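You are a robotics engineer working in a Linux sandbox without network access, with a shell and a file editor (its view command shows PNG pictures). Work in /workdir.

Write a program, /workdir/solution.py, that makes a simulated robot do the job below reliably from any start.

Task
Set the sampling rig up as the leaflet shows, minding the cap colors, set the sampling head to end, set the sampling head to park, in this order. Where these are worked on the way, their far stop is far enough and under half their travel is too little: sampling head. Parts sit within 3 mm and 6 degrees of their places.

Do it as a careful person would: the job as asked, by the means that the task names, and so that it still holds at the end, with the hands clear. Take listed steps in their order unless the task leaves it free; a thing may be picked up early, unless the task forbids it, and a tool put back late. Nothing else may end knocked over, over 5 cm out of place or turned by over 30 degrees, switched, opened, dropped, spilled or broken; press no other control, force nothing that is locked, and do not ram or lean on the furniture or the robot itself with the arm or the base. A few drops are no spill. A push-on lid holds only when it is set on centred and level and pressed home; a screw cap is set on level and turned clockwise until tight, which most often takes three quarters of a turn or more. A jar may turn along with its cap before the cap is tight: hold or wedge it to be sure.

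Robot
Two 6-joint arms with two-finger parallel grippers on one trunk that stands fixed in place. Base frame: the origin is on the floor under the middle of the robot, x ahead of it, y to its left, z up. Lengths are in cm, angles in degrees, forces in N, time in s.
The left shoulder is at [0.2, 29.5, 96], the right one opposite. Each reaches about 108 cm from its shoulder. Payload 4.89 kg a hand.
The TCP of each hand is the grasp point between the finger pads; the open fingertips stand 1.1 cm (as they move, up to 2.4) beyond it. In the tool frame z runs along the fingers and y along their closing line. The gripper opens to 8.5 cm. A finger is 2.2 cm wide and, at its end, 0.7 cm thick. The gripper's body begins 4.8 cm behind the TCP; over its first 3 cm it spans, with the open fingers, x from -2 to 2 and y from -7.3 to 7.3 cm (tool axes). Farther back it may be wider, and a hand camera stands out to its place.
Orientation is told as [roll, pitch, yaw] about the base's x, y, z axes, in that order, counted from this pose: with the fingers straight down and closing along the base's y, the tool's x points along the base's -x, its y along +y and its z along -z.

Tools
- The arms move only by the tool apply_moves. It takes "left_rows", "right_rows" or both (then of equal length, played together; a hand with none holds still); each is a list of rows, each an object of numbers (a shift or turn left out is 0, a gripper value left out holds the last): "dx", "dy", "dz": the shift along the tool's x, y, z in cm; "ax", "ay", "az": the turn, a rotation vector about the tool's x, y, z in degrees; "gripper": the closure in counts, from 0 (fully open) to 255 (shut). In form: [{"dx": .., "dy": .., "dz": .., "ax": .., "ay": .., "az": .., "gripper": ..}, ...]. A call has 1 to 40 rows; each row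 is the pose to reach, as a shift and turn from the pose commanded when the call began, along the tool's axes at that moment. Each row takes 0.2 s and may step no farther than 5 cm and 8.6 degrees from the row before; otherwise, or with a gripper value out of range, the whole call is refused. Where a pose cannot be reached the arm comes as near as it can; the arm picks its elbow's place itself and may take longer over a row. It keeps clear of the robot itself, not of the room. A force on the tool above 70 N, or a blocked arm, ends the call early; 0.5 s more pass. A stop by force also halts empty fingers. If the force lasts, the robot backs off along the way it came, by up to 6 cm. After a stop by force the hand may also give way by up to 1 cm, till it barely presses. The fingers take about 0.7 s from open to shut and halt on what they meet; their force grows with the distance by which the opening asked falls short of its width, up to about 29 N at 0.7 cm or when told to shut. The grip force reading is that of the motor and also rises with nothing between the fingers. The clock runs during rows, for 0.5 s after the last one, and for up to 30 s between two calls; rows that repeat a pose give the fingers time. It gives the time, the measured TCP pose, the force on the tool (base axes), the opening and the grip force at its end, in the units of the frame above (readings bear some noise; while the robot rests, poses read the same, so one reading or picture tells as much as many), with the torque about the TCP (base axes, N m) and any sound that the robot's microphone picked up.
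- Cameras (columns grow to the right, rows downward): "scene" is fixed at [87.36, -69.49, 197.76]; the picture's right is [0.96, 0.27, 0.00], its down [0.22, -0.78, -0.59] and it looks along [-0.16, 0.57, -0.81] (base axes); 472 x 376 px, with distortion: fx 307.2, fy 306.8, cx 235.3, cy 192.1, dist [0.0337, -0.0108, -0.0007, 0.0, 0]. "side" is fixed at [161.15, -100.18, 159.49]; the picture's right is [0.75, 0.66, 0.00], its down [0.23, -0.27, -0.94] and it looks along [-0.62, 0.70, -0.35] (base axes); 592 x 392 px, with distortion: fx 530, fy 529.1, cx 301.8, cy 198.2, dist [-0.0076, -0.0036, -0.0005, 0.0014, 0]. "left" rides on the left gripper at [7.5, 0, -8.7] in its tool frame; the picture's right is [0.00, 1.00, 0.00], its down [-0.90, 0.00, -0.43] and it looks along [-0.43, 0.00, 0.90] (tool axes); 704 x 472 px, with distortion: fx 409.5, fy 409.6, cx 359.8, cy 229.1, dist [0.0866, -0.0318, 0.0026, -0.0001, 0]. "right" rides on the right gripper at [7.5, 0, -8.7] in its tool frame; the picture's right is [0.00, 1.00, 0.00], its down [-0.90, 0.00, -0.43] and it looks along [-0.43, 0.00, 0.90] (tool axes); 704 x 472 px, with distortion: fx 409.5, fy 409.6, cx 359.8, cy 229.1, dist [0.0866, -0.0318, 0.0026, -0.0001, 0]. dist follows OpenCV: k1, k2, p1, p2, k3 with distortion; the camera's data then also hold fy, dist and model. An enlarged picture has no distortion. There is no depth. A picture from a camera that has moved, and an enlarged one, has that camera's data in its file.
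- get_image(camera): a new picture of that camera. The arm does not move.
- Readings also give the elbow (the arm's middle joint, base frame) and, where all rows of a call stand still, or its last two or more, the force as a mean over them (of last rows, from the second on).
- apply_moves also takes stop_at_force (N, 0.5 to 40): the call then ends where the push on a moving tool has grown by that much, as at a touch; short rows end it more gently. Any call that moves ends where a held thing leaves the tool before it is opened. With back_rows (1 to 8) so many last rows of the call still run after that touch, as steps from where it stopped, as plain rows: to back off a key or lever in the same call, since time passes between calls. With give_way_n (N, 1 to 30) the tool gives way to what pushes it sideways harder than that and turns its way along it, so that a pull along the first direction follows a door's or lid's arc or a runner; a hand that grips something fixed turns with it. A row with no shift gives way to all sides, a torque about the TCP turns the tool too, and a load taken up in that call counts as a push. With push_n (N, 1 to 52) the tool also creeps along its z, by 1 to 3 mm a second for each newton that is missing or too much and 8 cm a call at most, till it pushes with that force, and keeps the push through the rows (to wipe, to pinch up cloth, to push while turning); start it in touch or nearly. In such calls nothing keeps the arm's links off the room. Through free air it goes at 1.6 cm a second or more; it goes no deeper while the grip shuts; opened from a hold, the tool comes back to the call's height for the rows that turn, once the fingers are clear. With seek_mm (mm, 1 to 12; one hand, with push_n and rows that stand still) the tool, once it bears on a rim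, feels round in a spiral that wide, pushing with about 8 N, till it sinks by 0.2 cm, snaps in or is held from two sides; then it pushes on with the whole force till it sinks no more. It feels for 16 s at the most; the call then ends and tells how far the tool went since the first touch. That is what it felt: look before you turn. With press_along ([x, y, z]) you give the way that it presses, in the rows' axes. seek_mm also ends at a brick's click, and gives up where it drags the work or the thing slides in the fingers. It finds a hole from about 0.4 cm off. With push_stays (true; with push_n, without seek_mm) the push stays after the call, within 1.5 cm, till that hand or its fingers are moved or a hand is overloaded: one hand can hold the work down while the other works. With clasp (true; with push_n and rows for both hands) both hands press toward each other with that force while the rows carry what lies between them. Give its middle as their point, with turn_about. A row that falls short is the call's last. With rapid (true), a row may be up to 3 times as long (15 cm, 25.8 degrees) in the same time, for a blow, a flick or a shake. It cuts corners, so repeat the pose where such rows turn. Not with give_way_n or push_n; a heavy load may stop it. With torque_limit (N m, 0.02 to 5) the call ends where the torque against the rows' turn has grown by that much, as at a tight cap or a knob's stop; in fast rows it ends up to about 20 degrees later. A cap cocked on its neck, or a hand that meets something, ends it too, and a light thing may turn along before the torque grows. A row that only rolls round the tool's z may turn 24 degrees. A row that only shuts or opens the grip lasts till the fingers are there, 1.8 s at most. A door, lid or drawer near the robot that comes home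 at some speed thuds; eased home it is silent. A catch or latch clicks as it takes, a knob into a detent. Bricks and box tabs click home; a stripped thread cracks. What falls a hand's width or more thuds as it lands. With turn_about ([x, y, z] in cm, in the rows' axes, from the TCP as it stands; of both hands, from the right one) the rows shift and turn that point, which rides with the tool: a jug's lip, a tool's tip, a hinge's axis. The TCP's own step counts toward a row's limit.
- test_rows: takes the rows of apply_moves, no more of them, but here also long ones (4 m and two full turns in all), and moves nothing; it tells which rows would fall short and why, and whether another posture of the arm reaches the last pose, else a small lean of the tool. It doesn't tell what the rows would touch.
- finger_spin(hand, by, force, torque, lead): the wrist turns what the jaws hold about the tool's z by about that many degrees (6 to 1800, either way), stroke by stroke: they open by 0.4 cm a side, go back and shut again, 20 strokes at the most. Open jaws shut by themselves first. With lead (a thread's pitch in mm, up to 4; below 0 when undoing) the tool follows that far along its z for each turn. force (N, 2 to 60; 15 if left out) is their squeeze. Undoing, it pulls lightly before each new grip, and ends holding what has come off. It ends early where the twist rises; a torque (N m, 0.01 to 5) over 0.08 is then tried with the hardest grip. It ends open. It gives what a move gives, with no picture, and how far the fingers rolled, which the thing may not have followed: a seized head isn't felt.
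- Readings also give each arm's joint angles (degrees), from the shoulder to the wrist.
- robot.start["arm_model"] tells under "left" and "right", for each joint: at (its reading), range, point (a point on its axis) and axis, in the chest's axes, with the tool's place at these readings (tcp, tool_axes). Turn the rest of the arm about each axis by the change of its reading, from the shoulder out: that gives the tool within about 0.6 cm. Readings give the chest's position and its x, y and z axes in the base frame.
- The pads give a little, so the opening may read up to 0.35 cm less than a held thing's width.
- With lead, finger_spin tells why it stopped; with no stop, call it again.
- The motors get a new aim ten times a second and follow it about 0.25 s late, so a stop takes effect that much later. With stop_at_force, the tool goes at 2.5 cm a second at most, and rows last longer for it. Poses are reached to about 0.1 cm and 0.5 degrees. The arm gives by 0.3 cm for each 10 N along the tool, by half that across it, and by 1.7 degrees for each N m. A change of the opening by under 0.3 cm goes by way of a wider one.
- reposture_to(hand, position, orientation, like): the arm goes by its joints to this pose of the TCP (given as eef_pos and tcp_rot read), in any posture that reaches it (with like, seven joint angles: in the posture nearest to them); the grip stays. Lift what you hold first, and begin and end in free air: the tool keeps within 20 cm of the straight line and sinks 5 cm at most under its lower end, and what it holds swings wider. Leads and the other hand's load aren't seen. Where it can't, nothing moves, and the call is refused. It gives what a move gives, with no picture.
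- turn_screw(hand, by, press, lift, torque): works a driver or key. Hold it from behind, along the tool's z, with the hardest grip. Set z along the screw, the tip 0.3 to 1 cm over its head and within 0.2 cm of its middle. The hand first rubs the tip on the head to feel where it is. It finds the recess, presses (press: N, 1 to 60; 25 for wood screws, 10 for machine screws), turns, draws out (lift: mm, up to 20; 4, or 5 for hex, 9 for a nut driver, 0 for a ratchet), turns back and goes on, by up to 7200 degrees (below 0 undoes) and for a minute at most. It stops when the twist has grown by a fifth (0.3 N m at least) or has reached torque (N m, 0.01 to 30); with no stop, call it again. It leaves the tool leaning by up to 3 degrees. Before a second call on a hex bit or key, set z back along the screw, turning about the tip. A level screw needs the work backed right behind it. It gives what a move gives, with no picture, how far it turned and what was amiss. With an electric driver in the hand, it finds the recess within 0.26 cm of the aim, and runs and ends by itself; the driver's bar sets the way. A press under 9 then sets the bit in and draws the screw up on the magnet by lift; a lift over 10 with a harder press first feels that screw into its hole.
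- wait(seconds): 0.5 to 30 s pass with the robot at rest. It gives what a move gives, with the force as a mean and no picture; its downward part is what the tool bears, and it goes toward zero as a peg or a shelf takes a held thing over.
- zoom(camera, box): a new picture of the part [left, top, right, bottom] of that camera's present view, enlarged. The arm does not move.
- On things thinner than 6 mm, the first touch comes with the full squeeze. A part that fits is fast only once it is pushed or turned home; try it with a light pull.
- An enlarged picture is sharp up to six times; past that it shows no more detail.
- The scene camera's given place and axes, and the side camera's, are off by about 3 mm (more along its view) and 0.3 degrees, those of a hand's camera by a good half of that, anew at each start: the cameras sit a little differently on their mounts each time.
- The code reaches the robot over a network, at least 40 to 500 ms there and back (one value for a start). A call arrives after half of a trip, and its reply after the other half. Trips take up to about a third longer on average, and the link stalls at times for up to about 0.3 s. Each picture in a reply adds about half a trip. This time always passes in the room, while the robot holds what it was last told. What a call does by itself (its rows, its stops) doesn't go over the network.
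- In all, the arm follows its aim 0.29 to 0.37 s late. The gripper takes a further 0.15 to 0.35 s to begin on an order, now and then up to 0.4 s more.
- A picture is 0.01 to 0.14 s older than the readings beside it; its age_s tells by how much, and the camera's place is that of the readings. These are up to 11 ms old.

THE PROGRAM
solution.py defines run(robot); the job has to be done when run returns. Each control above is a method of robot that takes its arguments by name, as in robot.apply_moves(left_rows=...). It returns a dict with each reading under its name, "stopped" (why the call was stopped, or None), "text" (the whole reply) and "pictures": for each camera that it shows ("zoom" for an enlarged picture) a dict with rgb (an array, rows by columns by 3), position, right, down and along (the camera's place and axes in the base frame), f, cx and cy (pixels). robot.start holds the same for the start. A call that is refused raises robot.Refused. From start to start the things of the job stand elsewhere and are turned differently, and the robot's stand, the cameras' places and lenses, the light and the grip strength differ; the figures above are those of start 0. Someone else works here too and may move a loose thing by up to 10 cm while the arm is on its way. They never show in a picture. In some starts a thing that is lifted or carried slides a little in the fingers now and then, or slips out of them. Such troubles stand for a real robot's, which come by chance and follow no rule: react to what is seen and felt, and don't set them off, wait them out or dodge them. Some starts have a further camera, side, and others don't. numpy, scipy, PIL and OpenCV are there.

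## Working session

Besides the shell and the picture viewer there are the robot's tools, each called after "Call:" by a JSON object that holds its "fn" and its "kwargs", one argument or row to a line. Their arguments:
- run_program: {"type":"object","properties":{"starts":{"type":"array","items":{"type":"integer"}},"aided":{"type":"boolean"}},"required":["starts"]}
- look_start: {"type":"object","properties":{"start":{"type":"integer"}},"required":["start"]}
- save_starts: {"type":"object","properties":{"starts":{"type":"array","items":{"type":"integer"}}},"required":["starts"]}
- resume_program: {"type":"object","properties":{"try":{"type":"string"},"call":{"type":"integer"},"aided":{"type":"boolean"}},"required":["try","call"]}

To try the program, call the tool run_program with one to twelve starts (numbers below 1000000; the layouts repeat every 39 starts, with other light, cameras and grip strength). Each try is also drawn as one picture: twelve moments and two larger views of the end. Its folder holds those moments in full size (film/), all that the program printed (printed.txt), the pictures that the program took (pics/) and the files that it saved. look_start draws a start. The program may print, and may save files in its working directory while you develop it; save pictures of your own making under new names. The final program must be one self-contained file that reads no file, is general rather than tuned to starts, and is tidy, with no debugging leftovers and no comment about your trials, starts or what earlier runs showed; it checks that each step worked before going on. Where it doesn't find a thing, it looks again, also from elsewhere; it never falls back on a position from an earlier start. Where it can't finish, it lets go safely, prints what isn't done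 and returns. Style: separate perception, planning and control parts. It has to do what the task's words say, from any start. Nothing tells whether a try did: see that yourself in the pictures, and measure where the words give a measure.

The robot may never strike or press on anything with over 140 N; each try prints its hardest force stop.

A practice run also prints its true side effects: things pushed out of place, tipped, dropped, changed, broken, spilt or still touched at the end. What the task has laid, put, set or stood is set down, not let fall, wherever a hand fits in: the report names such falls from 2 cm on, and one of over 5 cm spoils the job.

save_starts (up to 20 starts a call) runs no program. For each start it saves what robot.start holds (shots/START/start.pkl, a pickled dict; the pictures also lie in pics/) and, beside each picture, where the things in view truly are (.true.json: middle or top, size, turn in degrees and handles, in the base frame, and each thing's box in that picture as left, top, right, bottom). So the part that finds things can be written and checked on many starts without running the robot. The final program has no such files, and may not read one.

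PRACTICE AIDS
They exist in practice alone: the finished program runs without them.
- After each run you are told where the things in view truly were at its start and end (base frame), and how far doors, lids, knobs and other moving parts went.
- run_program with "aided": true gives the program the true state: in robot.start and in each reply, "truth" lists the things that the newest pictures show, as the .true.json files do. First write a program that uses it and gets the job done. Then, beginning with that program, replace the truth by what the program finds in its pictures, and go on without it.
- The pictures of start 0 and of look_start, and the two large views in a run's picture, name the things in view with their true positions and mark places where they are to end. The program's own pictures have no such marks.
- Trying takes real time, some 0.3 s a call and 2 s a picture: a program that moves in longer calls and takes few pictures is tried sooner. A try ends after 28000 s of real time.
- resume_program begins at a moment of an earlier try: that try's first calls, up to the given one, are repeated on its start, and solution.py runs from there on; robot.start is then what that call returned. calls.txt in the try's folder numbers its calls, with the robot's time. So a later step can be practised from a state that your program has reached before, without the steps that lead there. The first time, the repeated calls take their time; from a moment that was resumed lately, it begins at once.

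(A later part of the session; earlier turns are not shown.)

Call:
{"fn": "run_program", "kwargs": {
  "starts": [5051,5031,5047,5044,5006,5032,5053,5026,5017,1184],
  "aided": true
}}

```text
start 5051: the program ran to its end; ended at 1084 s after 436 calls; force stops 0; side effects: none; picture: runs/030_start5051/film.png
truly, at the start (base frame, cm): sampling rig stage middle [69.5, 12.5, 99.4], turned -90.0 degrees; five-well block middle [60.7, -21.7, 92.6], turned -90.0 degrees; green-capped screening vial middle [74.4, -42.7, 93.0], turned -107.0 degrees; white-capped screening vial middle [79.1, -35.0, 92.1], turned 60.0 degrees; yellow-capped screening vial middle [73.8, -15.6, 93.6], turned -108.0 degrees; red-capped screening vial middle [70.7, -44.1, 93.0], turned 133.0 degrees; blue-capped screening vial middle [67.7, -32.7, 93.6], turned -136.0 degrees; black-capped rinse vial middle [79.6, -27.8, 93.8], turned 3.0 degrees; black-capped rinse vial middle [66.2, -41.5, 93.8], turned -71.0 degrees; cream wash cup middle [59.5, -42.3, 92.8], turned 111.0 degrees; orange waste cup middle [80.6, -21.9, 92.8], turned -31.0 degrees; sampling syringe middle [74.1, -33.3, 97.8], turned -90.0 degrees; sampling head middle [70.2, 28.7, 106.9], slid to 0.0 (shut 0.0, open 32.4)
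truly, at the end (base frame, cm): sampling rig stage middle [69.5, 12.5, 99.4], turned -90.0 degrees; five-well block middle [60.7, -21.7, 92.6], turned -90.0 degrees; green-capped screening vial middle [66.5, 30.5, 92.8], turned 91.0 degrees; white-capped screening vial middle [61.1, -41.3, 91.4], turned -21.0 degrees; yellow-capped screening vial middle [73.8, -15.6, 93.6], turned -108.0 degrees; red-capped screening vial middle [80.1, -14.8, 91.5], turned 13.0 degrees; blue-capped screening vial middle [67.7, -32.7, 93.6], turned -136.0 degrees; black-capped rinse vial middle [79.6, -27.8, 93.8], turned 3.0 degrees; black-capped rinse vial middle [74.8, 17.8, 93.5], turned -96.0 degrees; cream wash cup middle [81.4, -42.8, 92.3], turned -104.0 degrees; orange waste cup middle [80.6, -21.9, 92.8], turned -31.0 degrees; sampling syringe middle [74.1, -33.3, 97.8], turned -90.0 degrees; sampling head middle [70.2, 28.7, 106.9], slid to 0.0 (shut 0.0, open 32.4)
truly, parts that move: sampling head slides from 0 (shut) to 324 (open) mm: 0 at the start, 0 to 0 on the way, 0 at the end
Stopped: shuffled. Not done: set the sampling rig up; set the head to END; set the head to PARK.
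436 calls 183 pictures 97 s cpu 918 s real

start 5031: the program ran to its end; ended at 1094 s after 429 calls; force stops 0; side effects: none; picture: runs/030_start5031/film.png
truly, at the start (base frame, cm): sampling rig stage middle [74.5, 7.5, 99.4], turned -90.0 degrees; five-well block middle [65.7, -26.7, 92.6], turned -90.0 degrees; green-capped screening vial middle [83.6, -49.3, 93.0], turned -48.0 degrees; white-capped screening vial middle [63.8, -45.6, 93.0], turned -13.0 degrees; yellow-capped screening vial middle [75.3, -37.9, 93.6], turned -7.0 degrees; red-capped screening vial middle [74.3, -19.0, 93.6], turned 90.0 degrees; blue-capped screening vial middle [69.1, -39.5, 93.6], turned -23.0 degrees; black-capped rinse vial middle [68.8, -44.4, 93.8], turned 79.0 degrees; black-capped rinse vial middle [76.5, -45.4, 93.8], turned 158.0 degrees; cream wash cup middle [85.4, -32.7, 92.8], turned -136.0 degrees; orange waste cup middle [83.6, -23.7, 93.1], turned 39.0 degrees; sampling syringe middle [79.1, -38.3, 97.8], turned -90.0 degrees; sampling head middle [75.2, 23.7, 106.9], slid to 0.0 (shut 0.0, open 32.4)
truly, at the end (base frame, cm): sampling rig stage middle [74.5, 7.5, 99.4], turned -90.0 degrees; five-well block middle [65.7, -26.7, 92.6], turned -90.0 degrees; green-capped screening vial middle [83.6, -49.3, 93.0], turned -48.0 degrees; white-capped screening vial middle [74.2, 15.9, 92.8], turned 0.0 degrees; yellow-capped screening vial middle [86.7, -31.4, 91.4], turned -150.0 degrees; red-capped screening vial middle [74.3, -19.0, 93.6], turned 90.0 degrees; blue-capped screening vial middle [69.1, -39.5, 93.6], turned -23.0 degrees; black-capped rinse vial middle [68.8, -44.4, 93.8], turned 79.0 degrees; black-capped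 rinse vial middle [78.6, -6.4, 93.5], turned -42.0 degrees; cream wash cup middle [70.1, 20.3, 93.7], turned 80.0 degrees; orange waste cup middle [83.6, -23.7, 93.1], turned 39.0 degrees; sampling syringe middle [79.1, -38.3, 97.8], turned -90.0 degrees; sampling head middle [75.2, 23.7, 106.9], slid to 0.0 (shut 0.0, open 32.4)
truly, parts that move: sampling head slides from 0 (shut) to 324 (open) mm: 0 at the start, 0 to 0 on the way, 0 at the end; hotplate power switch turns from -12 (shut) to 12 (open) degrees: 12 at the start, 12 to 12 on the way, 12 at the end
Stopped: shuffled. Not done: set the sampling rig up; set the head to END; set the head to PARK.
429 calls 169 pictures 83 s cpu 889 s real

start 5047: the program ran to its end; ended at 1037 s after 444 calls; force stops 0; side effects: none; picture: runs/030_start5047/film.png
truly, at the start (base frame, cm): sampling rig stage middle [64.5, 17.5, 99.4], turned -90.0 degrees; five-well block middle [55.7, -16.7, 92.6], turned -90.0 degrees; green-capped screening vial middle [63.0, -32.8, 93.0], turned 74.0 degrees; white-capped screening vial middle [67.4, -39.6, 93.0], turned 180.0 degrees; yellow-capped screening vial middle [73.3, -36.5, 93.0], turned 139.0 degrees; red-capped screening vial middle [60.2, -36.8, 93.0], turned 29.0 degrees; blue-capped screening vial middle [75.5, -23.9, 93.0], turned -8.0 degrees; black-capped rinse vial middle [69.1, -11.1, 94.4], turned -90.0 degrees; black-capped rinse vial middle [54.1, -35.0, 93.8], turned 19.0 degrees; cream wash cup middle [75.2, -28.7, 92.8], turned 3.0 degrees; orange waste cup middle [75.3, -9.7, 92.8], turned -173.0 degrees; sampling syringe middle [69.1, -28.3, 97.8], turned -90.0 degrees; sampling head middle [65.2, 33.7, 106.9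], slid to 0.0 (shut 0.0, open 32.4)
truly, at the end (base frame, cm): sampling rig stage middle [64.5, 17.5, 99.4], turned -90.0 degrees; five-well block middle [55.7, -16.7, 92.6], turned -90.0 degrees; green-capped screening vial middle [63.0, -32.8, 93.0], turned 74.0 degrees; white-capped screening vial middle [67.7, 17.3, 92.9], turned 50.0 degrees; yellow-capped screening vial middle [66.7, -35.9, 91.4], turned 79.0 degrees; red-capped screening vial middle [60.2, -36.8, 93.0], turned 29.0 degrees; blue-capped screening vial middle [75.5, -23.9, 93.0], turned -8.0 degrees; black-capped rinse vial middle [69.1, -11.1, 94.4], turned -90.0 degrees; black-capped rinse vial middle [66.3, 6.2, 93.5], turned -15.0 degrees; cream wash cup middle [58.8, 30.5, 93.7], turned 127.0 degrees; orange waste cup middle [75.3, -9.7, 92.8], turned -173.0 degrees; sampling syringe middle [69.1, -28.3, 97.8], turned -90.0 degrees; sampling head middle [65.2, 33.7, 106.9], slid to 0.0 (shut 0.0, open 32.4)
truly, parts that move: sampling head slides from 0 (shut) to 324 (open) mm: 0 at the start, 0 to 0 on the way, 0 at the end; hotplate power switch turns from -12 (shut) to 12 (open) degrees: 12 at the start, 12 to 12 on the way, 12 at the end
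Stopped: shuffled. Not done: set the sampling rig up; set the head to END; set the head to PARK.
444 calls 175 pictures 87 s cpu 853 s real

start 5044: the program ran to its end; ended at 940 s after 404 calls; force stops 0; side effects: none; picture: runs/030_start5044/film.png
truly, at the start (base frame, cm): sampling rig stage middle [64.5, 22.5, 99.4], turned -90.0 degrees; five-well block middle [55.7, -11.7, 92.6], turned -90.0 degrees; green-capped screening vial middle [75.5, -11.0, 93.0], turned 57.0 degrees; white-capped screening vial middle [65.2, -17.2, 93.6], turned 20.0 degrees; yellow-capped screening vial middle [51.8, 5.3, 93.0], turned -23.0 degrees; red-capped screening vial middle [51.8, 13.5, 93.0], turned -5.0 degrees; blue-capped screening vial middle [65.0, -32.7, 93.0], turned 104.0 degrees; black-capped rinse vial middle [68.9, -31.3, 93.8], turned 1.0 degrees; black-capped rinse vial middle [75.0, -21.8, 93.8], turned 52.0 degrees; cream wash cup middle [52.6, -24.9, 93.4], turned -63.0 degrees; orange waste cup middle [75.1, -34.1, 93.0], turned 104.0 degrees; sampling syringe middle [69.1, -23.3, 97.8], turned -90.0 degrees; sampling head middle [65.2, 38.7, 106.9], slid to 0.0 (shut 0.0, open 32.4)
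truly, at the end (base frame, cm): sampling rig stage middle [64.5, 22.5, 99.4], turned -90.0 degrees; five-well block middle [55.7, -11.7, 92.6], turned -90.0 degrees; green-capped screening vial middle [75.5, -11.0, 93.0], turned 57.0 degrees; white-capped screening vial middle [58.0, -32.2, 91.4], turned -107.0 degrees; yellow-capped screening vial middle [51.8, 5.3, 93.0], turned -23.0 degrees; red-capped screening vial middle [51.8, 13.5, 93.0], turned -5.0 degrees; blue-capped screening vial middle [54.1, -29.1, 91.5], turned -52.0 degrees; black-capped rinse vial middle [68.6, 23.4, 93.5], turned 121.0 degrees; black-capped rinse vial middle [75.0, -21.8, 93.8], turned 52.0 degrees; cream wash cup middle [70.8, -29.8, 92.3], turned 112.0 degrees; orange waste cup middle [75.1, -34.1, 93.0], turned 104.0 degrees; sampling syringe middle [69.1, -23.3, 97.8], turned -90.0 degrees; sampling head middle [65.2, 38.7, 106.9], slid to 0.0 (shut 0.0, open 32.4)
truly, parts that move: sampling head slides from 0 (shut) to 324 (open) mm: 0 at the start, 0 to 0 on the way, 0 at the end
Stopped: shuffled. Not done: set the sampling rig up; set the head to END; set the head to PARK.
404 calls 163 pictures 81 s cpu 793 s real

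start 5006: the program ran to its end; ended at 1077 s after 423 calls; force stops 0; side effects: none; picture: runs/030_start5006/film.png
truly, at the start (base frame, cm): sampling rig stage middle [71.0, 2.7, 99.4], turned 93.0 degrees; five-well block middle [60.7, -31.7, 92.6], turned -90.0 degrees; green-capped screening vial middle [60.2, -50.0, 93.0], turned 63.0 degrees; white-capped screening vial middle [57.3, -17.8, 93.0], turned 168.0 degrees; yellow-capped screening vial middle [66.9, -53.5, 93.0], turned -19.0 degrees; red-capped screening vial middle [79.9, -30.1, 93.0], turned -52.0 degrees; blue-capped screening vial middle [68.9, -36.3, 93.6], turned -68.0 degrees; black-capped rinse vial middle [70.1, -30.7, 94.4], turned -115.0 degrees; black-capped rinse vial middle [69.5, -24.3, 94.4], turned -150.0 degrees; cream wash cup middle [79.7, -39.5, 92.8], turned 134.0 degrees; orange waste cup middle [77.0, -51.8, 92.8], turned -107.0 degrees; sampling syringe middle [74.1, -43.3, 97.8], turned -90.0 degrees; sampling head middle [71.2, -13.5, 106.9], slid to 0.0 (shut 0.0, open 32.4)
truly, at the end (base frame, cm): sampling rig stage middle [71.0, 2.7, 99.4], turned 93.0 degrees; five-well block middle [60.7, -31.7, 92.6], turned -90.0 degrees; green-capped screening vial middle [68.6, -50.6, 91.5], turned 33.0 degrees; white-capped screening vial middle [59.6, -50.9, 91.5], turned -85.0 degrees; yellow-capped screening vial middle [66.9, -53.5, 93.0], turned -19.0 degrees; red-capped screening vial middle [79.9, -30.1, 93.0], turned -52.0 degrees; blue-capped screening vial middle [69.7, -25.4, 93.6], turned -44.0 degrees; black-capped rinse vial middle [70.1, -30.7, 94.4], turned -115.0 degrees; black-capped rinse vial middle [67.5, 14.0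, 93.5], turned 33.0 degrees; cream wash cup middle [82.2, -23.0, 92.3], turned -2.0 degrees; orange waste cup middle [77.0, -51.8, 92.8], turned -107.0 degrees; sampling syringe middle [74.1, -43.3, 97.8], turned -90.0 degrees; sampling head middle [71.2, -13.5, 106.9], slid to 0.0 (shut 0.0, open 32.4)
truly, parts that move: sampling head slides from 0 (shut) to 324 (open) mm: 0 at the start, 0 to 0 on the way, 0 at the end; stir knob turns from 0 (shut) to 270 (open) degrees: 0 at the start, 0 to 0 on the way, 0 at the end; heat knob turns from 0 (shut) to 270 (open) degrees: 0 at the start, 0 to 0 on the way, 0 at the end
Stopped: shuffled. Not done: set the sampling rig up; set the head to END; set the head to PARK.
423 calls 160 pictures 84 s cpu 888 s real

start 5032: the program ran to its end; ended at 1179 s after 455 calls; force stops 0; side effects: none; picture: runs/030_start5032/film.png
truly, at the start (base frame, cm): sampling rig stage middle [64.5, 17.5, 99.4], turned -90.0 degrees; five-well block middle [54.0, -15.6, 92.6], turned -68.0 degrees; green-capped screening vial middle [66.1, -9.1, 93.6], turned 74.0 degrees; white-capped screening vial middle [56.6, -34.0, 93.0], turned -180.0 degrees; yellow-capped screening vial middle [65.1, -16.1, 93.6], turned 149.0 degrees; red-capped screening vial middle [74.8, -25.6, 93.0], turned -19.0 degrees; blue-capped screening vial middle [51.5, 6.0, 93.0], turned 125.0 degrees; black-capped rinse vial middle [75.7, -15.7, 92.1], turned 91.0 degrees; black-capped rinse vial middle [60.9, -35.8, 93.8], turned -177.0 degrees; cream wash cup middle [52.6, -38.8, 92.8], turned -174.0 degrees; orange waste cup middle [72.7, -37.2, 92.8], turned 103.0 degrees; sampling syringe middle [69.1, -28.3, 97.8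], turned -90.0 degrees; sampling head middle [65.2, 33.7, 106.9], slid to 0.0 (shut 0.0, open 32.4)
truly, at the end (base frame, cm): sampling rig stage middle [64.5, 17.5, 99.4], turned -90.0 degrees; five-well block middle [54.0, -15.6, 92.6], turned -68.0 degrees; green-capped screening vial middle [66.1, -9.1, 93.6], turned 74.0 degrees; white-capped screening vial middle [66.4, 29.8, 92.8], turned 174.0 degrees; yellow-capped screening vial middle [65.1, -16.1, 93.6], turned 149.0 degrees; red-capped screening vial middle [69.8, 14.9, 92.9], turned -46.0 degrees; blue-capped screening vial middle [66.8, -36.6, 91.5], turned 174.0 degrees; black-capped rinse vial middle [60.7, 28.1, 93.5], turned -156.0 degrees; black-capped rinse vial middle [60.9, -35.8, 93.8], turned -177.0 degrees; cream wash cup middle [67.9, 19.3, 93.7], turned 156.0 degrees; orange waste cup middle [72.7, -37.2, 92.8], turned 103.0 degrees; sampling syringe middle [69.1, -28.3, 97.8], turned -90.0 degrees; sampling head middle [65.2, 33.7, 106.9], slid to 0.0 (shut 0.0, open 32.4)
truly, parts that move: sampling head slides from 0 (shut) to 324 (open) mm: 0 at the start, 0 to 0 on the way, 0 at the end; stir knob turns from 0 (shut) to 270 (open) degrees: 0 at the start, 0 to 0 on the way, 0 at the end; heat knob turns from 0 (shut) to 270 (open) degrees: 0 at the start, 0 to 0 on the way, 0 at the end; hotplate power switch turns from -12 (shut) to 12 (open) degrees: 12 at the start, 12 to 12 on the way, 12 at the end
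Stopped: shuffled. Not done: set the sampling rig up; set the head to END; set the head to PARK.
455 calls 160 pictures 97 s cpu 953 s real

start 5053: the program ran to its end; ended at 1094 s after 444 calls; force stops 0; side effects: none; picture: runs/030_start5053/film.png
truly, at the start (base frame, cm): sampling rig stage middle [54.5, 17.5, 99.4], turned -90.0 degrees; five-well block middle [45.7, -16.7, 92.6], turned -90.0 degrees; green-capped screening vial middle [58.9, -19.4, 93.6], turned -176.0 degrees; white-capped screening vial middle [65.3, -8.4, 91.4], turned 90.0 degrees; yellow-capped screening vial middle [55.9, -19.9, 93.6], turned -38.0 degrees; red-capped screening vial middle [41.7, 5.2, 93.0], turned 53.0 degrees; blue-capped screening vial middle [51.3, -39.3, 93.0], turned -167.0 degrees; black-capped rinse vial middle [54.6, -29.6, 94.4], turned -96.0 degrees; black-capped rinse vial middle [46.0, -37.0, 93.8], turned -44.0 degrees; cream wash cup middle [45.9, -28.4, 93.4], turned -90.0 degrees; orange waste cup middle [57.0, -36.2, 92.8], turned -55.0 degrees; sampling syringe middle [59.1, -28.3, 97.8], turned -90.0 degrees; sampling head middle [55.2, 33.7, 106.9], slid to 0.0 (shut 0.0, open 32.4)
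truly, at the end (base frame, cm): sampling rig stage middle [54.5, 17.5, 99.4], turned -90.0 degrees; five-well block middle [45.7, -16.7, 92.6], turned -90.0 degrees; green-capped screening vial middle [58.9, -19.4, 93.6], turned -176.0 degrees; white-capped screening vial middle [60.0, 3.0, 92.8], turned 79.0 degrees; yellow-capped screening vial middle [55.9, -19.9, 93.6], turned -38.0 degrees; red-capped screening vial middle [41.7, 5.2, 93.0], turned 53.0 degrees; blue-capped screening vial middle [57.2, 12.6, 92.8], turned -110.0 degrees; black-capped rinse vial middle [54.6, -29.6, 94.4], turned -96.0 degrees; black-capped rinse vial middle [56.2, 29.1, 93.5], turned 157.0 degrees; cream wash cup middle [47.7, 28.9, 93.7], turned 23.0 degrees; orange waste cup middle [57.0, -36.2, 92.8], turned -55.0 degrees; sampling syringe middle [59.1, -28.3, 97.8], turned -90.0 degrees; sampling head middle [55.2, 33.7, 106.9], slid to 0.0 (shut 0.0, open 32.4); rig leaflet middle [55.0, 63.5, 104.0], turned -90.0 degrees
truly, parts that move: sampling head slides from 0 (shut) to 324 (open) mm: 0 at the start, 0 to 0 on the way, 0 at the end; stir knob turns from 0 (shut) to 270 (open) degrees: 0 at the start, 0 to 0 on the way, 0 at the end; hotplate power switch turns from -12 (shut) to 12 (open) degrees: 12 at the start, 12 to 12 on the way, 12 at the end
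Stopped: shuffled. Not done: set the sampling rig up; set the head to END; set the head to PARK.
444 calls 178 pictures 89 s cpu 884 s real

start 5026: the program ran to its end; ended at 1064 s after 416 calls; force stops 0; side effects: none; picture: runs/030_start5026/film.png
truly, at the start (base frame, cm): sampling rig stage middle [64.5, 12.5, 99.4], turned -90.0 degrees; five-well block middle [55.7, -21.7, 92.6], turned -90.0 degrees; green-capped screening vial middle [51.3, -10.7, 93.0], turned 144.0 degrees; white-capped screening vial middle [56.4, -33.4, 93.6], turned -160.0 degrees; yellow-capped screening vial middle [74.7, -13.5, 93.0], turned 2.0 degrees; red-capped screening vial middle [63.4, -40.2, 93.0], turned 110.0 degrees; blue-capped screening vial middle [67.6, -40.9, 93.0], turned 80.0 degrees; black-capped rinse vial middle [75.8, -25.9, 92.1], turned -89.0 degrees; black-capped rinse vial middle [74.6, -30.9, 93.8], turned 173.0 degrees; cream wash cup middle [63.4, -35.1, 93.4], turned 55.0 degrees; orange waste cup middle [70.9, -37.6, 92.3], turned -86.0 degrees; sampling syringe middle [69.1, -33.3, 97.8], turned -90.0 degrees; sampling head middle [65.2, 28.7, 106.9], slid to 0.0 (shut 0.0, open 32.4)
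truly, at the end (base frame, cm): sampling rig stage middle [64.5, 12.5, 99.4], turned -90.0 degrees; five-well block middle [55.7, -21.7, 92.6], turned -90.0 degrees; green-capped screening vial middle [70.2, 24.3, 92.9], turned 155.0 degrees; white-capped screening vial middle [65.4, 21.1, 92.8], turned 169.0 degrees; yellow-capped screening vial middle [74.7, -13.5, 93.0], turned 2.0 degrees; red-capped screening vial middle [76.5, -20.8, 91.4], turned -109.0 degrees; blue-capped screening vial middle [67.6, -40.9, 93.0], turned 80.0 degrees; black-capped rinse vial middle [55.4, -41.0, 92.1], turned 47.0 degrees; black-capped rinse vial middle [74.6, -30.9, 93.8], turned 173.0 degrees; cream wash cup middle [68.5, 11.2, 93.7], turned -30.0 degrees; orange waste cup middle [70.9, -37.6, 92.3], turned -86.0 degrees; sampling syringe middle [69.1, -33.3, 97.8], turned -90.0 degrees; sampling head middle [65.2, 28.7, 106.9], slid to 0.0 (shut 0.0, open 32.4)
truly, parts that move: sampling head slides from 0 (shut) to 324 (open) mm: 0 at the start, 0 to 0 on the way, 0 at the end; hotplate power switch turns from -12 (shut) to 12 (open) degrees: 12 at the start, 12 to 12 on the way, 12 at the end; stir knob turns from 0 (shut) to 270 (open) degrees: 0 at the start, 0 to 0 on the way, 0 at the end; heat knob turns from 0 (shut) to 270 (open) degrees: 0 at the start, 0 to 0 on the way, 0 at the end
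Stopped: shuffled. Not done: set the sampling rig up; set the head to END; set the head to PARK.
416 calls 167 pictures 98 s cpu 869 s real

start 5017: the program ran to its end; ended at 1061 s after 443 calls; force stops 0; side effects: none; picture: runs/030_start5017/film.png
truly, at the start (base frame, cm): sampling rig stage middle [69.5, 2.5, 99.4], turned -90.0 degrees; five-well block middle [79.7, -44.9, 92.5], turned 90.0 degrees; green-capped screening vial middle [58.2, -50.2, 93.0], turned -104.0 degrees; white-capped screening vial middle [80.2, -33.4, 91.4], turned 90.0 degrees; yellow-capped screening vial middle [74.0, -34.4, 93.6], turned 170.0 degrees; red-capped screening vial middle [70.9, -41.7, 93.6], turned -90.0 degrees; blue-capped screening vial middle [64.7, -45.4, 93.6], turned 71.0 degrees; black-capped rinse vial middle [74.1, -26.1, 94.4], turned -90.0 degrees; black-capped rinse vial middle [72.3, -48.9, 93.8], turned -38.0 degrees; cream wash cup middle [66.7, -51.4, 92.8], turned 67.0 degrees; orange waste cup middle [60.0, -34.6, 93.4], turned 133.0 degrees; sampling syringe middle [74.1, -43.3, 97.8], turned -90.0 degrees; sampling head middle [70.2, 18.7, 106.9], slid to 0.0 (shut 0.0, open 32.4)
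truly, at the end (base frame, cm): sampling rig stage middle [69.5, 2.5, 99.4], turned -90.0 degrees; five-well block middle [79.7, -44.9, 92.5], turned 90.0 degrees; green-capped screening vial middle [62.9, 12.9, 92.9], turned 63.0 degrees; white-capped screening vial middle [60.7, -28.6, 92.1], turned -156.0 degrees; yellow-capped screening vial middle [74.0, -34.4, 93.6], turned 170.0 degrees; red-capped screening vial middle [70.9, -41.7, 93.6], turned -90.0 degrees; blue-capped screening vial middle [66.5, -52.3, 91.4], turned 115.0 degrees; black-capped rinse vial middle [73.2, -4.3, 93.5], turned 39.0 degrees; black-capped rinse vial middle [72.3, -48.9, 93.8], turned -38.0 degrees; cream wash cup middle [60.3, -50.0, 92.3], turned 65.0 degrees; orange waste cup middle [60.0, -34.6, 93.4], turned 133.0 degrees; sampling syringe middle [74.1, -43.3, 97.8], turned -90.0 degrees; sampling head middle [70.2, 18.7, 106.9], slid to 0.0 (shut 0.0, open 32.4)
truly, parts that move: sampling head slides from 0 (shut) to 324 (open) mm: 0 at the start, 0 to 0 on the way, 0 at the end; stir knob turns from 0 (shut) to 270 (open) degrees: 0 at the start, 0 to 0 on the way, 0 at the end; hotplate power switch turns from -12 (shut) to 12 (open) degrees: 12 at the start, 12 to 12 on the way, 12 at the end
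Stopped: shuffled. Not done: set the sampling rig up; set the head to END; set the head to PARK.
443 calls 173 pictures 85 s cpu 859 s real

start 1184: the program ran to its end; ended at 992 s after 367 calls; force stops 0; side effects: none; picture: runs/030_start1184/film.png
truly, at the start (base frame, cm): sampling rig stage middle [71.0, 2.7, 99.4], turned 93.0 degrees; five-well block middle [60.7, -31.7, 92.6], turned -90.0 degrees; green-capped screening vial middle [60.2, -50.0, 93.0], turned 63.0 degrees; white-capped screening vial middle [57.3, -17.8, 93.0], turned 168.0 degrees; yellow-capped screening vial middle [66.9, -53.5, 93.0], turned -19.0 degrees; red-capped screening vial middle [79.9, -30.1, 93.0], turned -52.0 degrees; blue-capped screening vial middle [68.9, -36.3, 93.6], turned -68.0 degrees; black-capped rinse vial middle [70.1, -30.7, 94.4], turned -115.0 degrees; black-capped rinse vial middle [69.5, -24.3, 94.4], turned -150.0 degrees; cream wash cup middle [79.7, -39.5, 92.8], turned 134.0 degrees; orange waste cup middle [77.0, -51.8, 92.8], turned -107.0 degrees; sampling syringe middle [74.1, -43.3, 97.8], turned -90.0 degrees; sampling head middle [71.2, -13.5, 106.9], slid to 0.0 (shut 0.0, open 32.4)
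truly, at the end (base frame, cm): sampling rig stage middle [71.0, 2.7, 99.4], turned 93.0 degrees; five-well block middle [60.7, -31.7, 92.6], turned -90.0 degrees; green-capped screening vial middle [60.2, -50.0, 93.0], turned 63.0 degrees; white-capped screening vial middle [66.8, 16.0, 92.8], turned -74.0 degrees; yellow-capped screening vial middle [66.9, -53.5, 93.0], turned -19.0 degrees; red-capped screening vial middle [79.9, -30.1, 93.0], turned -52.0 degrees; blue-capped screening vial middle [68.9, -36.3, 93.6], turned -68.0 degrees; black-capped rinse vial middle [70.1, -30.7, 94.4], turned -115.0 degrees; black-capped rinse vial middle [67.2, 9.8, 93.5], turned -51.0 degrees; cream wash cup middle [58.3, -10.3, 92.3], turned 95.0 degrees; orange waste cup middle [77.0, -51.8, 92.8], turned -107.0 degrees; sampling syringe middle [74.1, -43.3, 97.8], turned -90.0 degrees; sampling head middle [71.2, -13.5, 106.9], slid to 0.0 (shut 0.0, open 32.4); capillary fitting middle [99.8, 14.0, 92.4], turned 1.0 degrees; rig leaflet middle [69.3, 48.3, 104.0], turned -91.0 degrees; stir knob middle [102.4, 26.8, 95.0], turned to 0.0 degrees (shut 0.0, open 270.0)
truly, parts that move: sampling head slides from 0 (shut) to 324 (open) mm: 0 at the start, 0 to 0 on the way, 0 at the end; stir knob turns from 0 (shut) to 270 (open) degrees: 0 at the start, 0 to 0 on the way, 0 at the end; heat knob turns from 0 (shut) to 270 (open) degrees: 0 at the start, 0 to 0 on the way, 0 at the end; hotplate power switch turns from -12 (shut) to 12 (open) degrees: 12 at the start, 12 to 12 on the way, 12 at the end
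Stopped: shuffled. Not done: set the sampling rig up; set the head to END; set the head to PARK.
While standing down: the left arm found no free way.
367 calls 143 pictures 80 s cpu 771 s real
```

```bash
cd /workdir; cp data/solution_wb.py solution.py; cd dev; (python3 label2.py $(ls ../runs | grep '^030_' | head -5) & python3 label2.py $(ls ../runs | grep '^030_' | tail -5); wait) | tr '\n' ' '
```

```text
030_start1184 113 030_start5032 135 030_start5006 134 030_start5044 147 030_start5017 144 030_start5047 151 030_start5026 147 030_start5051 160 030_start5031 145 030_start5053 152 
```

```bash
cd /workdir; ls; ls data | head -40; ls data/set | wc -l; cmp solution.py data/solution_wb.py && echo same; wc -l src/*.py; cat dev/train.py
```

```text
data
dev
pics
runs
shots
solution.py
src
start0
v
007_start46.cal
007_start46.parts
008_start40.cal
008_start40.parts
008_start41.cal
008_start41.parts
008_start43.cal
008_start43.parts
008_start47.cal
008_start47.parts
008_start53.cal
008_start53.parts
008_start58.cal
008_start58.parts
009_start56.cal
009_start56.parts
009_start59.cal
009_start59.parts
009_start60.cal
009_start60.parts
009_start61.cal
009_start61.parts
009_start63.cal
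009_start63.parts
009_start64.cal
009_start64.parts
009_start65.cal
009_start65.parts
009_start66.cal
009_start66.parts
009_start67.cal
009_start67.parts
009_start72.cal
009_start72.parts
009_start73.cal
009_start73.parts
009_start75.cal
009_start75.parts
010_start39.cal
010_start39.parts
8990
same
   181 src/a_geometry.py
   221 src/b_shapes.py
   153 src/c_views.py
   225 src/d_rig.py
   346 src/e_parts.py
   219 src/f_routes.py
   417 src/g_moves.py
   212 src/h_arm.py
   278 src/i_scout.py
   203 src/j_handler.py
   121 src/k_job.py
   605 src/z_weights.py
  3181 total
import os
os.environ['OPENBLAS_NUM_THREADS']='1'
import sys,glob,time,pickle,ctypes,numpy as np,cv2,multiprocessing as mp
cv2.setNumThreads(0)
lib=ctypes.CDLL(glob.glob(os.path.dirname(np.__file__)+'/../numpy.libs/libscipy_openblas*')[0]); G=lib.scipy_cblas_sgemm64_
i64,f32,vp=ctypes.c_int64,ctypes.c_float,ctypes.c_void_p
G.argtypes=[ctypes.c_int]*3+[i64]*3+[f32,vp,i64,vp,i64,f32,vp,i64]; G.restype=None
F=np.float32; NC=19
def gemm(ta,M,N,K,a,lda,b,ldb,beta,c,ldc): G(101,112 if ta else 111,111,M,N,K,1.,a,lda,b,ldb,beta,c,ldc)
# activations: (B,H+2,W+2,C) with zero border
def zb(y): y[:,0]=0;y[:,-1]=0;y[:,:,0]=0;y[:,:,-1]=0; return y
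CH=384
def conv(x,w,y):  # y += conv(x)
    B,H,W,C=x.shape; D=w.shape[-1]; n0=W+1; n1=B*H*W-W-1; X,Y,Wp=x.ctypes.data,y.ctypes.data,w.ctypes.data
    for s in range(n0,n1,3*CH):
        e=min(s+3*CH,n1)
        for p in range(3):
            M=(e-s-p+2)//3
            if M<=0: continue
            for dy in range(3): gemm(0,M,D,3*C,X+4*C*(s+p+(dy-1)*W-1),3*C,Wp+4*dy*3*C*D,D,1.,Y+4*D*(s+p),3*D)
    return zb(y)
def convw(x,g):
    B,H,W,C=x.shape; D=g.shape[-1]; n0=W+1; n1=B*H*W-W-1; dw=np.zeros((3,3,C,D),F); X,Y,Wp=x.ctypes.data,g.ctypes.data,dw.ctypes.data
    for s in range(n0,n1,3*CH):
        e=min(s+3*CH,n1)
        for p in range(3):
            M=(e-s-p+2)//3
            if M<=0: continue
            for dy in range(3): gemm(1,3*C,D,M,X+4*C*(s+p+(dy-1)*W-1),3*C,Y+4*D*(s+p),3*D,1.,Wp+4*dy*3*C*D,D)
    return dw
def pad(x):
    B,H,W,C=x.shape; y=np.empty((B,H+2,W+2,C),F); y[:,1:-1,1:-1]=x; return zb(y)
def s2d(x):
    B,H,W,C=x.shape; return x.reshape(B,H//2,2,W//2,2*C).transpose(0,1,3,2,4).reshape(B,H//2,W//2,4*C)
def d2s(x):
    B,H,W,C=x.shape; return x.reshape(B,H,W,2,C//2).transpose(0,1,3,2,4).reshape(B,2*H,2*W,C//4)
def mm(x,w): return (x.reshape(-1,x.shape[-1])@w).reshape(x.shape[:-1]+(w.shape[-1],))
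def tm(x,g): return x.reshape(-1,x.shape[-1]).T@g.reshape(-1,g.shape[-1])
def csum(g): g=g.reshape(-1,g.shape[-1]); return np.ones(len(g),F)@g
# layers: down = fold 2x2 + 1x1; conv = 3x3; up = 1x1 + unfold + skip
LAYERS=[('down',3,16),('conv',16,16),('down',16,32),('conv',32,32),('down',32,32),('conv',32,32),('down',32,32),('conv',32,32),('conv',32,32),
        ('up',32,32),('conv',32,32),('up',32,32),('conv',32,32),('up',32,16),('conv',16,32),('out',32,NC)]
def init(rng):
    P=[]
    for k,a,b in LAYERS:
        if k=='down': w=rng.normal(0,(2/(4*a))**.5,(4*a,b))
        elif k=='conv': w=rng.normal(0,((.5 if a==b else 2)/(9*a))**.5,(3,3,a,b))
        elif k=='up': w=np.tile(rng.normal(0,(.5/a)**.5,(a,b)),(1,4))
        else: w=rng.normal(0,.02,(a,b))
        bb=np.zeros(w.shape[-1])
        if k=='out': bb[0]=3
        P+=[w.astype(F),bb.astype(F)]
    return P
def forward(P,x):
    x=pad(x); T=[]; skips=[]
    for i,(k,a,b) in enumerate(LAYERS):
        w,bb=P[2*i],P[2*i+1]
        if k=='down':
            skips.append(x); u=s2d(x[:,1:-1,1:-1]); y=mm(u,w); y+=bb; y=pad(np.maximum(y,0,out=y)); T.append((u,y))
        elif k=='conv':
            y=x+bb if a==b else np.broadcast_to(bb,x.shape[:3]+(b,)).copy(); conv(x,w,y); np.maximum(y,0,out=y); T.append((x,y))
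        elif k=='up':
            u=np.ascontiguousarray(x[:,1:-1,1:-1]); y=mm(u,w); y+=bb; y=pad(d2s(y)); y+=skips.pop(); T.append((u,y))
        else:
            u=x; y=(w.T@u.reshape(-1,a).T+bb[:,None]); T.append((u,y))
        x=y
    return x,T
def backward(P,T,g):
    D=[None]*len(P); sk=[]
    for i in range(len(LAYERS)-1,-1,-1):
        k,a,b=LAYERS[i]; w=P[2*i]; u,y=T[i]
        if k=='out': D[2*i]=(g@u.reshape(-1,a)).T; D[2*i+1]=g.sum(1); g=(g.T@w.T).reshape(u.shape)
        elif k=='conv':
            g*=y>0; D[2*i]=convw(u,g); D[2*i+1]=csum(g)
            g=conv(g,np.ascontiguousarray(w[::-1,::-1].transpose(0,1,3,2)),g.copy() if a==b else np.zeros(u.shape,F))
        elif k=='up':
            sk.append(g); h=s2d(g[:,1:-1,1:-1]); D[2*i]=tm(u,h); D[2*i+1]=csum(h); g=pad(mm(h,w.T))
        else:
            g*=y>0; h=np.ascontiguousarray(g[:,1:-1,1:-1]); D[2*i]=tm(u,h); D[2*i+1]=csum(h)
            if i: g=pad(d2s(mm(h,w.T))); g+=sk.pop()
    return D
def norm(rgb,ref): return (np.sqrt(rgb/ref)-.7)*4
def ref_of(rgb): return float(np.percentile(rgb[::4,::4],85))+10
def load_set(files):
    mem=np.lib.format.open_memmap('/workdir/data/mem.npy','w+','u1',(len(files),474,704,4)); meta=[]; rng=np.random.default_rng(0)
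    for i,f in enumerate(files):
        im=cv2.imread(f,cv2.IMREAD_UNCHANGED); h,w=min(im.shape[0],474),min(im.shape[1],704); mem[i,:h,:w]=im[:h,:w]; mem[i,h:,:,3]=255; mem[i,:,w:,3]=255
        lab=mem[i,:,:,3]; pts={}
        for c in np.unique(lab):
            if 0<c<255:
                p=np.argwhere(lab==c)
                if len(p)>25: pts[int(c)]=p[rng.integers(len(p),size=24)][:,::-1].astype('i2')
        meta.append((float(f[:-4].split('_')[-1]),ref_of(im[...,:3]),pts))
    mem.flush(); return mem,meta
S=128
WEIGHT=np.array([0,1,1,1,1,1.8,3,1.5,2,1.5,.8,.5,2.2,1.3,1.8,1,1.1,.2,.2])
def crop(mem,meta,by,rng,hard):
    u=rng.random()
    if u<.12: i=rng.integers(len(meta)); c=rng.random(2)*[704,472]
    elif u>.88:
        i=by['held'][rng.integers(len(by['held']))]; c=np.array([358,rng.uniform(200,400)])+rng.normal(0,22,2)
    elif u<.27 and hard: i,c=hard[rng.integers(len(hard))]; c=c+rng.normal(0,10,2)
    else:
        k=rng.choice(NC,p=by['p']); i=by[k][rng.integers(len(by[k]))]; c=meta[i][2][k][rng.integers(24)]+rng.normal(0,14,2)
    sc,ref,_=meta[i]; s=np.exp(rng.normal(0,.22)); s=np.clip(s,9/sc,29/sc); s=min(s,1.5)
    a=rng.random()*2*np.pi; A=np.array([[np.cos(a),-np.sin(a)],[np.sin(a),np.cos(a)]])@np.diag([1 if rng.random()<.5 else -1,np.exp(rng.normal(0,.05))])/s
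    r=int(S*.75/s)+3; c=np.clip(c,[30,30],[674,442]); x0,y0=max(int(c[0])-r,0),max(int(c[1])-r,0); src=np.array(mem[i,y0:int(c[1])+r,x0:int(c[0])+r])
    M=np.c_[A,c-[x0,y0]-A@[S/2,S/2]]; rgb=np.ascontiguousarray(src[...,:3])
    if s<.8: rgb=cv2.GaussianBlur(rgb,(0,0),.4/s)
    x=cv2.warpAffine(rgb,M,(S,S),flags=cv2.INTER_LINEAR|cv2.WARP_INVERSE_MAP,borderMode=cv2.BORDER_REPLICATE).astype(F)
    y=cv2.warpAffine(np.ascontiguousarray(src[...,3]),M,(S,S),flags=cv2.INTER_NEAREST|cv2.WARP_INVERSE_MAP,borderValue=255)
    u=rng.random()
    if u<.25: x=cv2.GaussianBlur(x,(0,0),rng.uniform(.4,1.1))
    elif u<.55: x+=(x-cv2.GaussianBlur(x,(0,0),.8))*F(rng.uniform(0,1.5))
    sat=np.exp(rng.normal(0,.13)); g=np.exp(rng.normal(0,.055,3)+rng.normal(0,.035)*np.array([1,0,-1]))*np.exp(rng.normal(0,.17))
    x=cv2.transform(x,(np.diag(g)@(sat*np.eye(3)+(1-sat)/3)/ref).astype(F))
    if rng.random()<.6: n=np.empty_like(x); cv2.randn(n,(0,0,0),(rng.uniform(0,.02),)*3); x+=n
    x=cv2.pow(np.clip(x,1e-3,255/ref*rng.uniform(1,1.2),out=x),.5*np.exp(rng.normal(0,.1)))
    return (x-F(.7))*F(4),y,(i,M,x0,y0)
def grad(P,mem,meta,by,rng,B,hard):
    X,Y,I=zip(*[crop(mem,meta,by,rng,hard) for _ in range(B)]); X=np.array(X); Y=np.array(Y)
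    z,T=forward(P,X); h=S//2
    z-=z.max(0); np.exp(z,out=z); z/=z.sum(0)
    Yp=np.full((B,h+2,h+2,4),255,'u1'); Yp[:,1:-1,1:-1]=s2d(Y[...,None]); Yp=Yp.reshape(-1,4)
    ok=np.flatnonzero(Yp.view('u4')[:,0]&0x80808080==0); L=Yp[ok].astype(np.intp); N=z.shape[1]
    fg=L.any(1); w=np.zeros(N,F); w[ok]=1/(B*h*h)
    zf=z.reshape(-1); idx=L*N+ok[:,None]; p=zf[idx]; nll=-np.log(p+1e-6).mean(1); loss=nll.sum()/(B*h*h)
    bad=np.zeros(N,F); bad[ok]=(nll>1.5)&~fg; bad=bad.reshape(B,h+2,h+2)
    for b in range(B):
        m=cv2.erode(bad[b],np.ones((3,3),'u1'))
        if m.sum()>3:
            q=np.argwhere(m>0); q=q[rng.integers(len(q))][::-1]*2-2; i,M,x0,y0=I[b]; hard.append((i,M@[*q,1]+[x0,y0])); del hard[:-400]
    for j in range(4): zf[idx[:,j]]-=.25
    z*=w
    return backward(P,T,z),loss
def ortho(g):
    x=g/(np.linalg.norm(g)+1e-9); t=x.shape[0]>x.shape[1]
    if t: x=x.T
    for _ in range(5): a=x@x.T; x=3.4445*x+(-4.775*a+2.0315*a@a)@x
    return x.T if t else x
def worker(rank,P,mem,meta,by,buf,bar,steps,lr0,out):
    rng=np.random.default_rng(rank+int(time.time())); sizes=np.cumsum([0]+[p.size for p in P]); sh=np.frombuffer(buf,F).reshape(2,2,-1)
    m=[np.zeros_like(p) for p in P]; v=[np.zeros_like(p) for p in P]; t0=time.time(); acc=[]; hard=[]
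    for t in range(1,steps+1):
        tot=0
        for _ in range(3):
            D,loss=grad(P,mem,meta,by,rng,2,hard); tot=tot+np.concatenate([d.ravel() for d in D]); acc.append(loss)
        sh[t%2,rank]=tot/3; bar.wait(); g=(sh[t%2,0]+sh[t%2,1])/2; n=np.linalg.norm(g); g*=min(1,1.5/n)
        lr=lr0*min(t/100,1,(1-t/steps)/.7+.01)
        for i,p in enumerate(P):
            d=g[sizes[i]:sizes[i+1]].reshape(p.shape); m[i]=.93*m[i]+.07*d
            if i%2==0 and 0<i<len(P)-2:
                u=(.93*m[i]+.07*d).reshape(-1,p.shape[-1]); p*=1-lr*.03; p-=F(lr*.2*max(u.shape)**.5)*ortho(u).reshape(p.shape)
            else: v[i]=.99*v[i]+.01*d*d; p-=F(lr)*m[i]/(1-.93**t)/(np.sqrt(v[i]/(1-.99**t))+1e-8)
        if rank==0 and (t%500==0 or t==50 or t==steps):
            print(t,round(time.time()-t0),round(float(np.mean(acc)),4),flush=True); acc=[]; pickle.dump(P,open(out,'wb'))
if __name__=='__main__':
    steps,lr,out=int(sys.argv[1]),float(sys.argv[2]),sys.argv[3]
    P=pickle.load(open(sys.argv[4],'rb')) if len(sys.argv)>4 else init(np.random.default_rng(0)); print(sum(p.size for p in P),'weights')
    files=sorted(glob.glob('/workdir/data/set/*.png')); held=[f for f in files if '_h' in f]; rest=[f for f in files if '_h' not in f]
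    share=np.array([.3 if '/012_' in f or '/016_' in f else 4. if os.path.basename(f)[:3]>'016' and os.path.basename(f)[:3].isdigit() else 1. for f in rest]); keep=np.argsort(np.random.default_rng().random(len(rest))**(1/share))[::-1][:2300-len(held)]
    files=held+[rest[k] for k in keep]; mem,meta=load_set(files)
    by={k:[i for i,m in enumerate(meta) if k in m[2]] for k in range(NC)}; p=WEIGHT*[len(by[k])>0 for k in range(NC)]; by['p']=p/p.sum(); by['held']=list(range(len(held)))
    buf=mp.RawArray('f',4*sum(p.size for p in P)); bar=mp.Barrier(2)
    ps=[mp.Process(target=worker,args=(r,P,mem,meta,by,buf,bar,steps,lr,out)) for r in range(2)]
    [p.start() for p in ps]; [p.join() for p in ps]
```

```bash
cd /workdir; cat src/k_job.py
```

```text
from j_handler import *  # build: drop

# =====================================================================================
# The job
# =====================================================================================

TASKS = ["set the sampling rig up", "set the head to END", "set the head to PARK"]
MOST_TRIES_FOR_A_SEAT = 18


class Job:
    """Sets the rig up step by step as the leaflet shows, and then runs the head to END and back to PARK."""

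    def __init__(self, robot):
        self.cell = Workcell(robot)
        self.scout = Scout(self.cell)
        self.handler = Handler(self.cell, self.scout)
        self.steps, self.tries = [], Counter()
        self.undone = list(TASKS)

    @property
    def world(self):
        return self.cell.world

    def prepare(self):
        """Finds everything and turns the leaflet into steps, each of which names the kind of part for some seats."""
        self.cell.make_ready()
        self.scout.calibrate(self.scout.find_rig())
        self.scout.find_head()
        vials, cups = self.scout.read_leaflet(VIAL_PANEL), self.scout.read_leaflet(CUP_PANEL)
        self.steps = [{"block": "block"},
                      {f"well {k}": f"{colour} vial" for k, colour in enumerate(vials, 1)},
                      {f"{ring} ring": f"{colour} cup" for ring, colour in zip(CUP_SEATS, cups)},
                      {"pocket 1": "rinse vial", "pocket 2": "rinse vial"},
                      {"hole": "syringe"}]
        self.scout.find_missing()

    def empty_seats(self, step):
        """The seats of a step that are not filled, once any part found at its seat has been counted in."""
        for name, kind in step.items():
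            for part in self.world.parts:
                if part.kind.name == kind and not part.seat and part.views and not self.world.seated(name):
                    self.scout.count_in(part, self.world.seat(name))
        return {name: kind for name, kind in step.items() if not self.world.seated(name)}

    def advance(self, seats):
        """One move toward filling one of these seats: lying parts first, while there is most room at their seats."""
        options = [(self.tries[name] // 3, round(part.T[2, 2], 1), name, part) for name, kind in seats.items()
                   for part in self.world.parts if part.kind.name == kind and not part.seat]
        if self.scout.lost_at or not options:
            self.tries.update(dict.fromkeys(seats, 0.5 if options else 4))
            return self.scout.find_missing()
        *_, name, part = min(options, key=lambda option: option[:3])
        self.tries[name] += 1
        if not self.scout.study(part) or self.scout.lost_at or self.scout.count_in(part, self.world.seat(name)):
            return None
        move = self.cell.planner.next_move(part, self.world.seat(name))
        if move is None:
            raise Trouble(f"no way to take the {part.kind.name}")
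        if move.part is part or self.scout.study(move.part):
            self.handler.carry_out(move)
        return None

    def check(self, step):
        """Looks the parts of a step over. Tells whether all of them sit properly."""
        self.scout.inspect([self.world.seated(name) for name in step])
        return not self.empty_seats(step)

    def set_up(self):
        """Works at the first step that is not done, and looks each one over when it is, till all are."""
        checked = set()
        while len(checked) < len(self.steps):
            number, step = next((k, step) for k, step in enumerate(self.steps) if self.empty_seats(step) or k not in checked)
            checked.discard(number)
            seats = self.empty_seats(step)
            if any(self.tries[name] > MOST_TRIES_FOR_A_SEAT for name in seats):
                raise Trouble(f"could not fill: {', '.join(seats)}")
            try:
                if seats:
                    self.advance(seats)
                elif self.check(step):
                    checked.add(number)
            except Trouble as trouble:
                print(f"Trying again: {trouble}.")
                self.tries.update(dict.fromkeys(step, 0.25))
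                self.handler.empty_hand()

    def still_set_up(self):
        return all(not self.empty_seats(step) and self.check(step) for step in self.steps)

    def run(self):
        self.prepare()
        for _ in range(3):
            self.undone = list(TASKS)
            self.set_up()
            for goal in (HEAD_TRAVEL, 0.0):
                self.undone.pop(0)
                self.handler.slide_to(goal)
            if self.still_set_up():
                self.undone = []
                return
        self.undone = TASKS[:1]
        raise Trouble("the rig does not stay set up")

    def stand_down(self):
        """Leaves the hands empty and clear of the rig."""
        for action in (self.handler.empty_hand, self.cell.park):
            try:
                action()
            except Trouble as trouble:
                print(f"While standing down: {trouble}.")


def run(robot):
    job = Job(robot)
    try:
        job.run()
        print("Done: the rig is set up, and its head has been at END and is back at PARK.")
    except (Trouble, robot.Refused, np.linalg.LinAlgError) as trouble:
        print(f"Stopped: {trouble}. Not done: {'; '.join(job.undone)}.")
    job.stand_down()
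```

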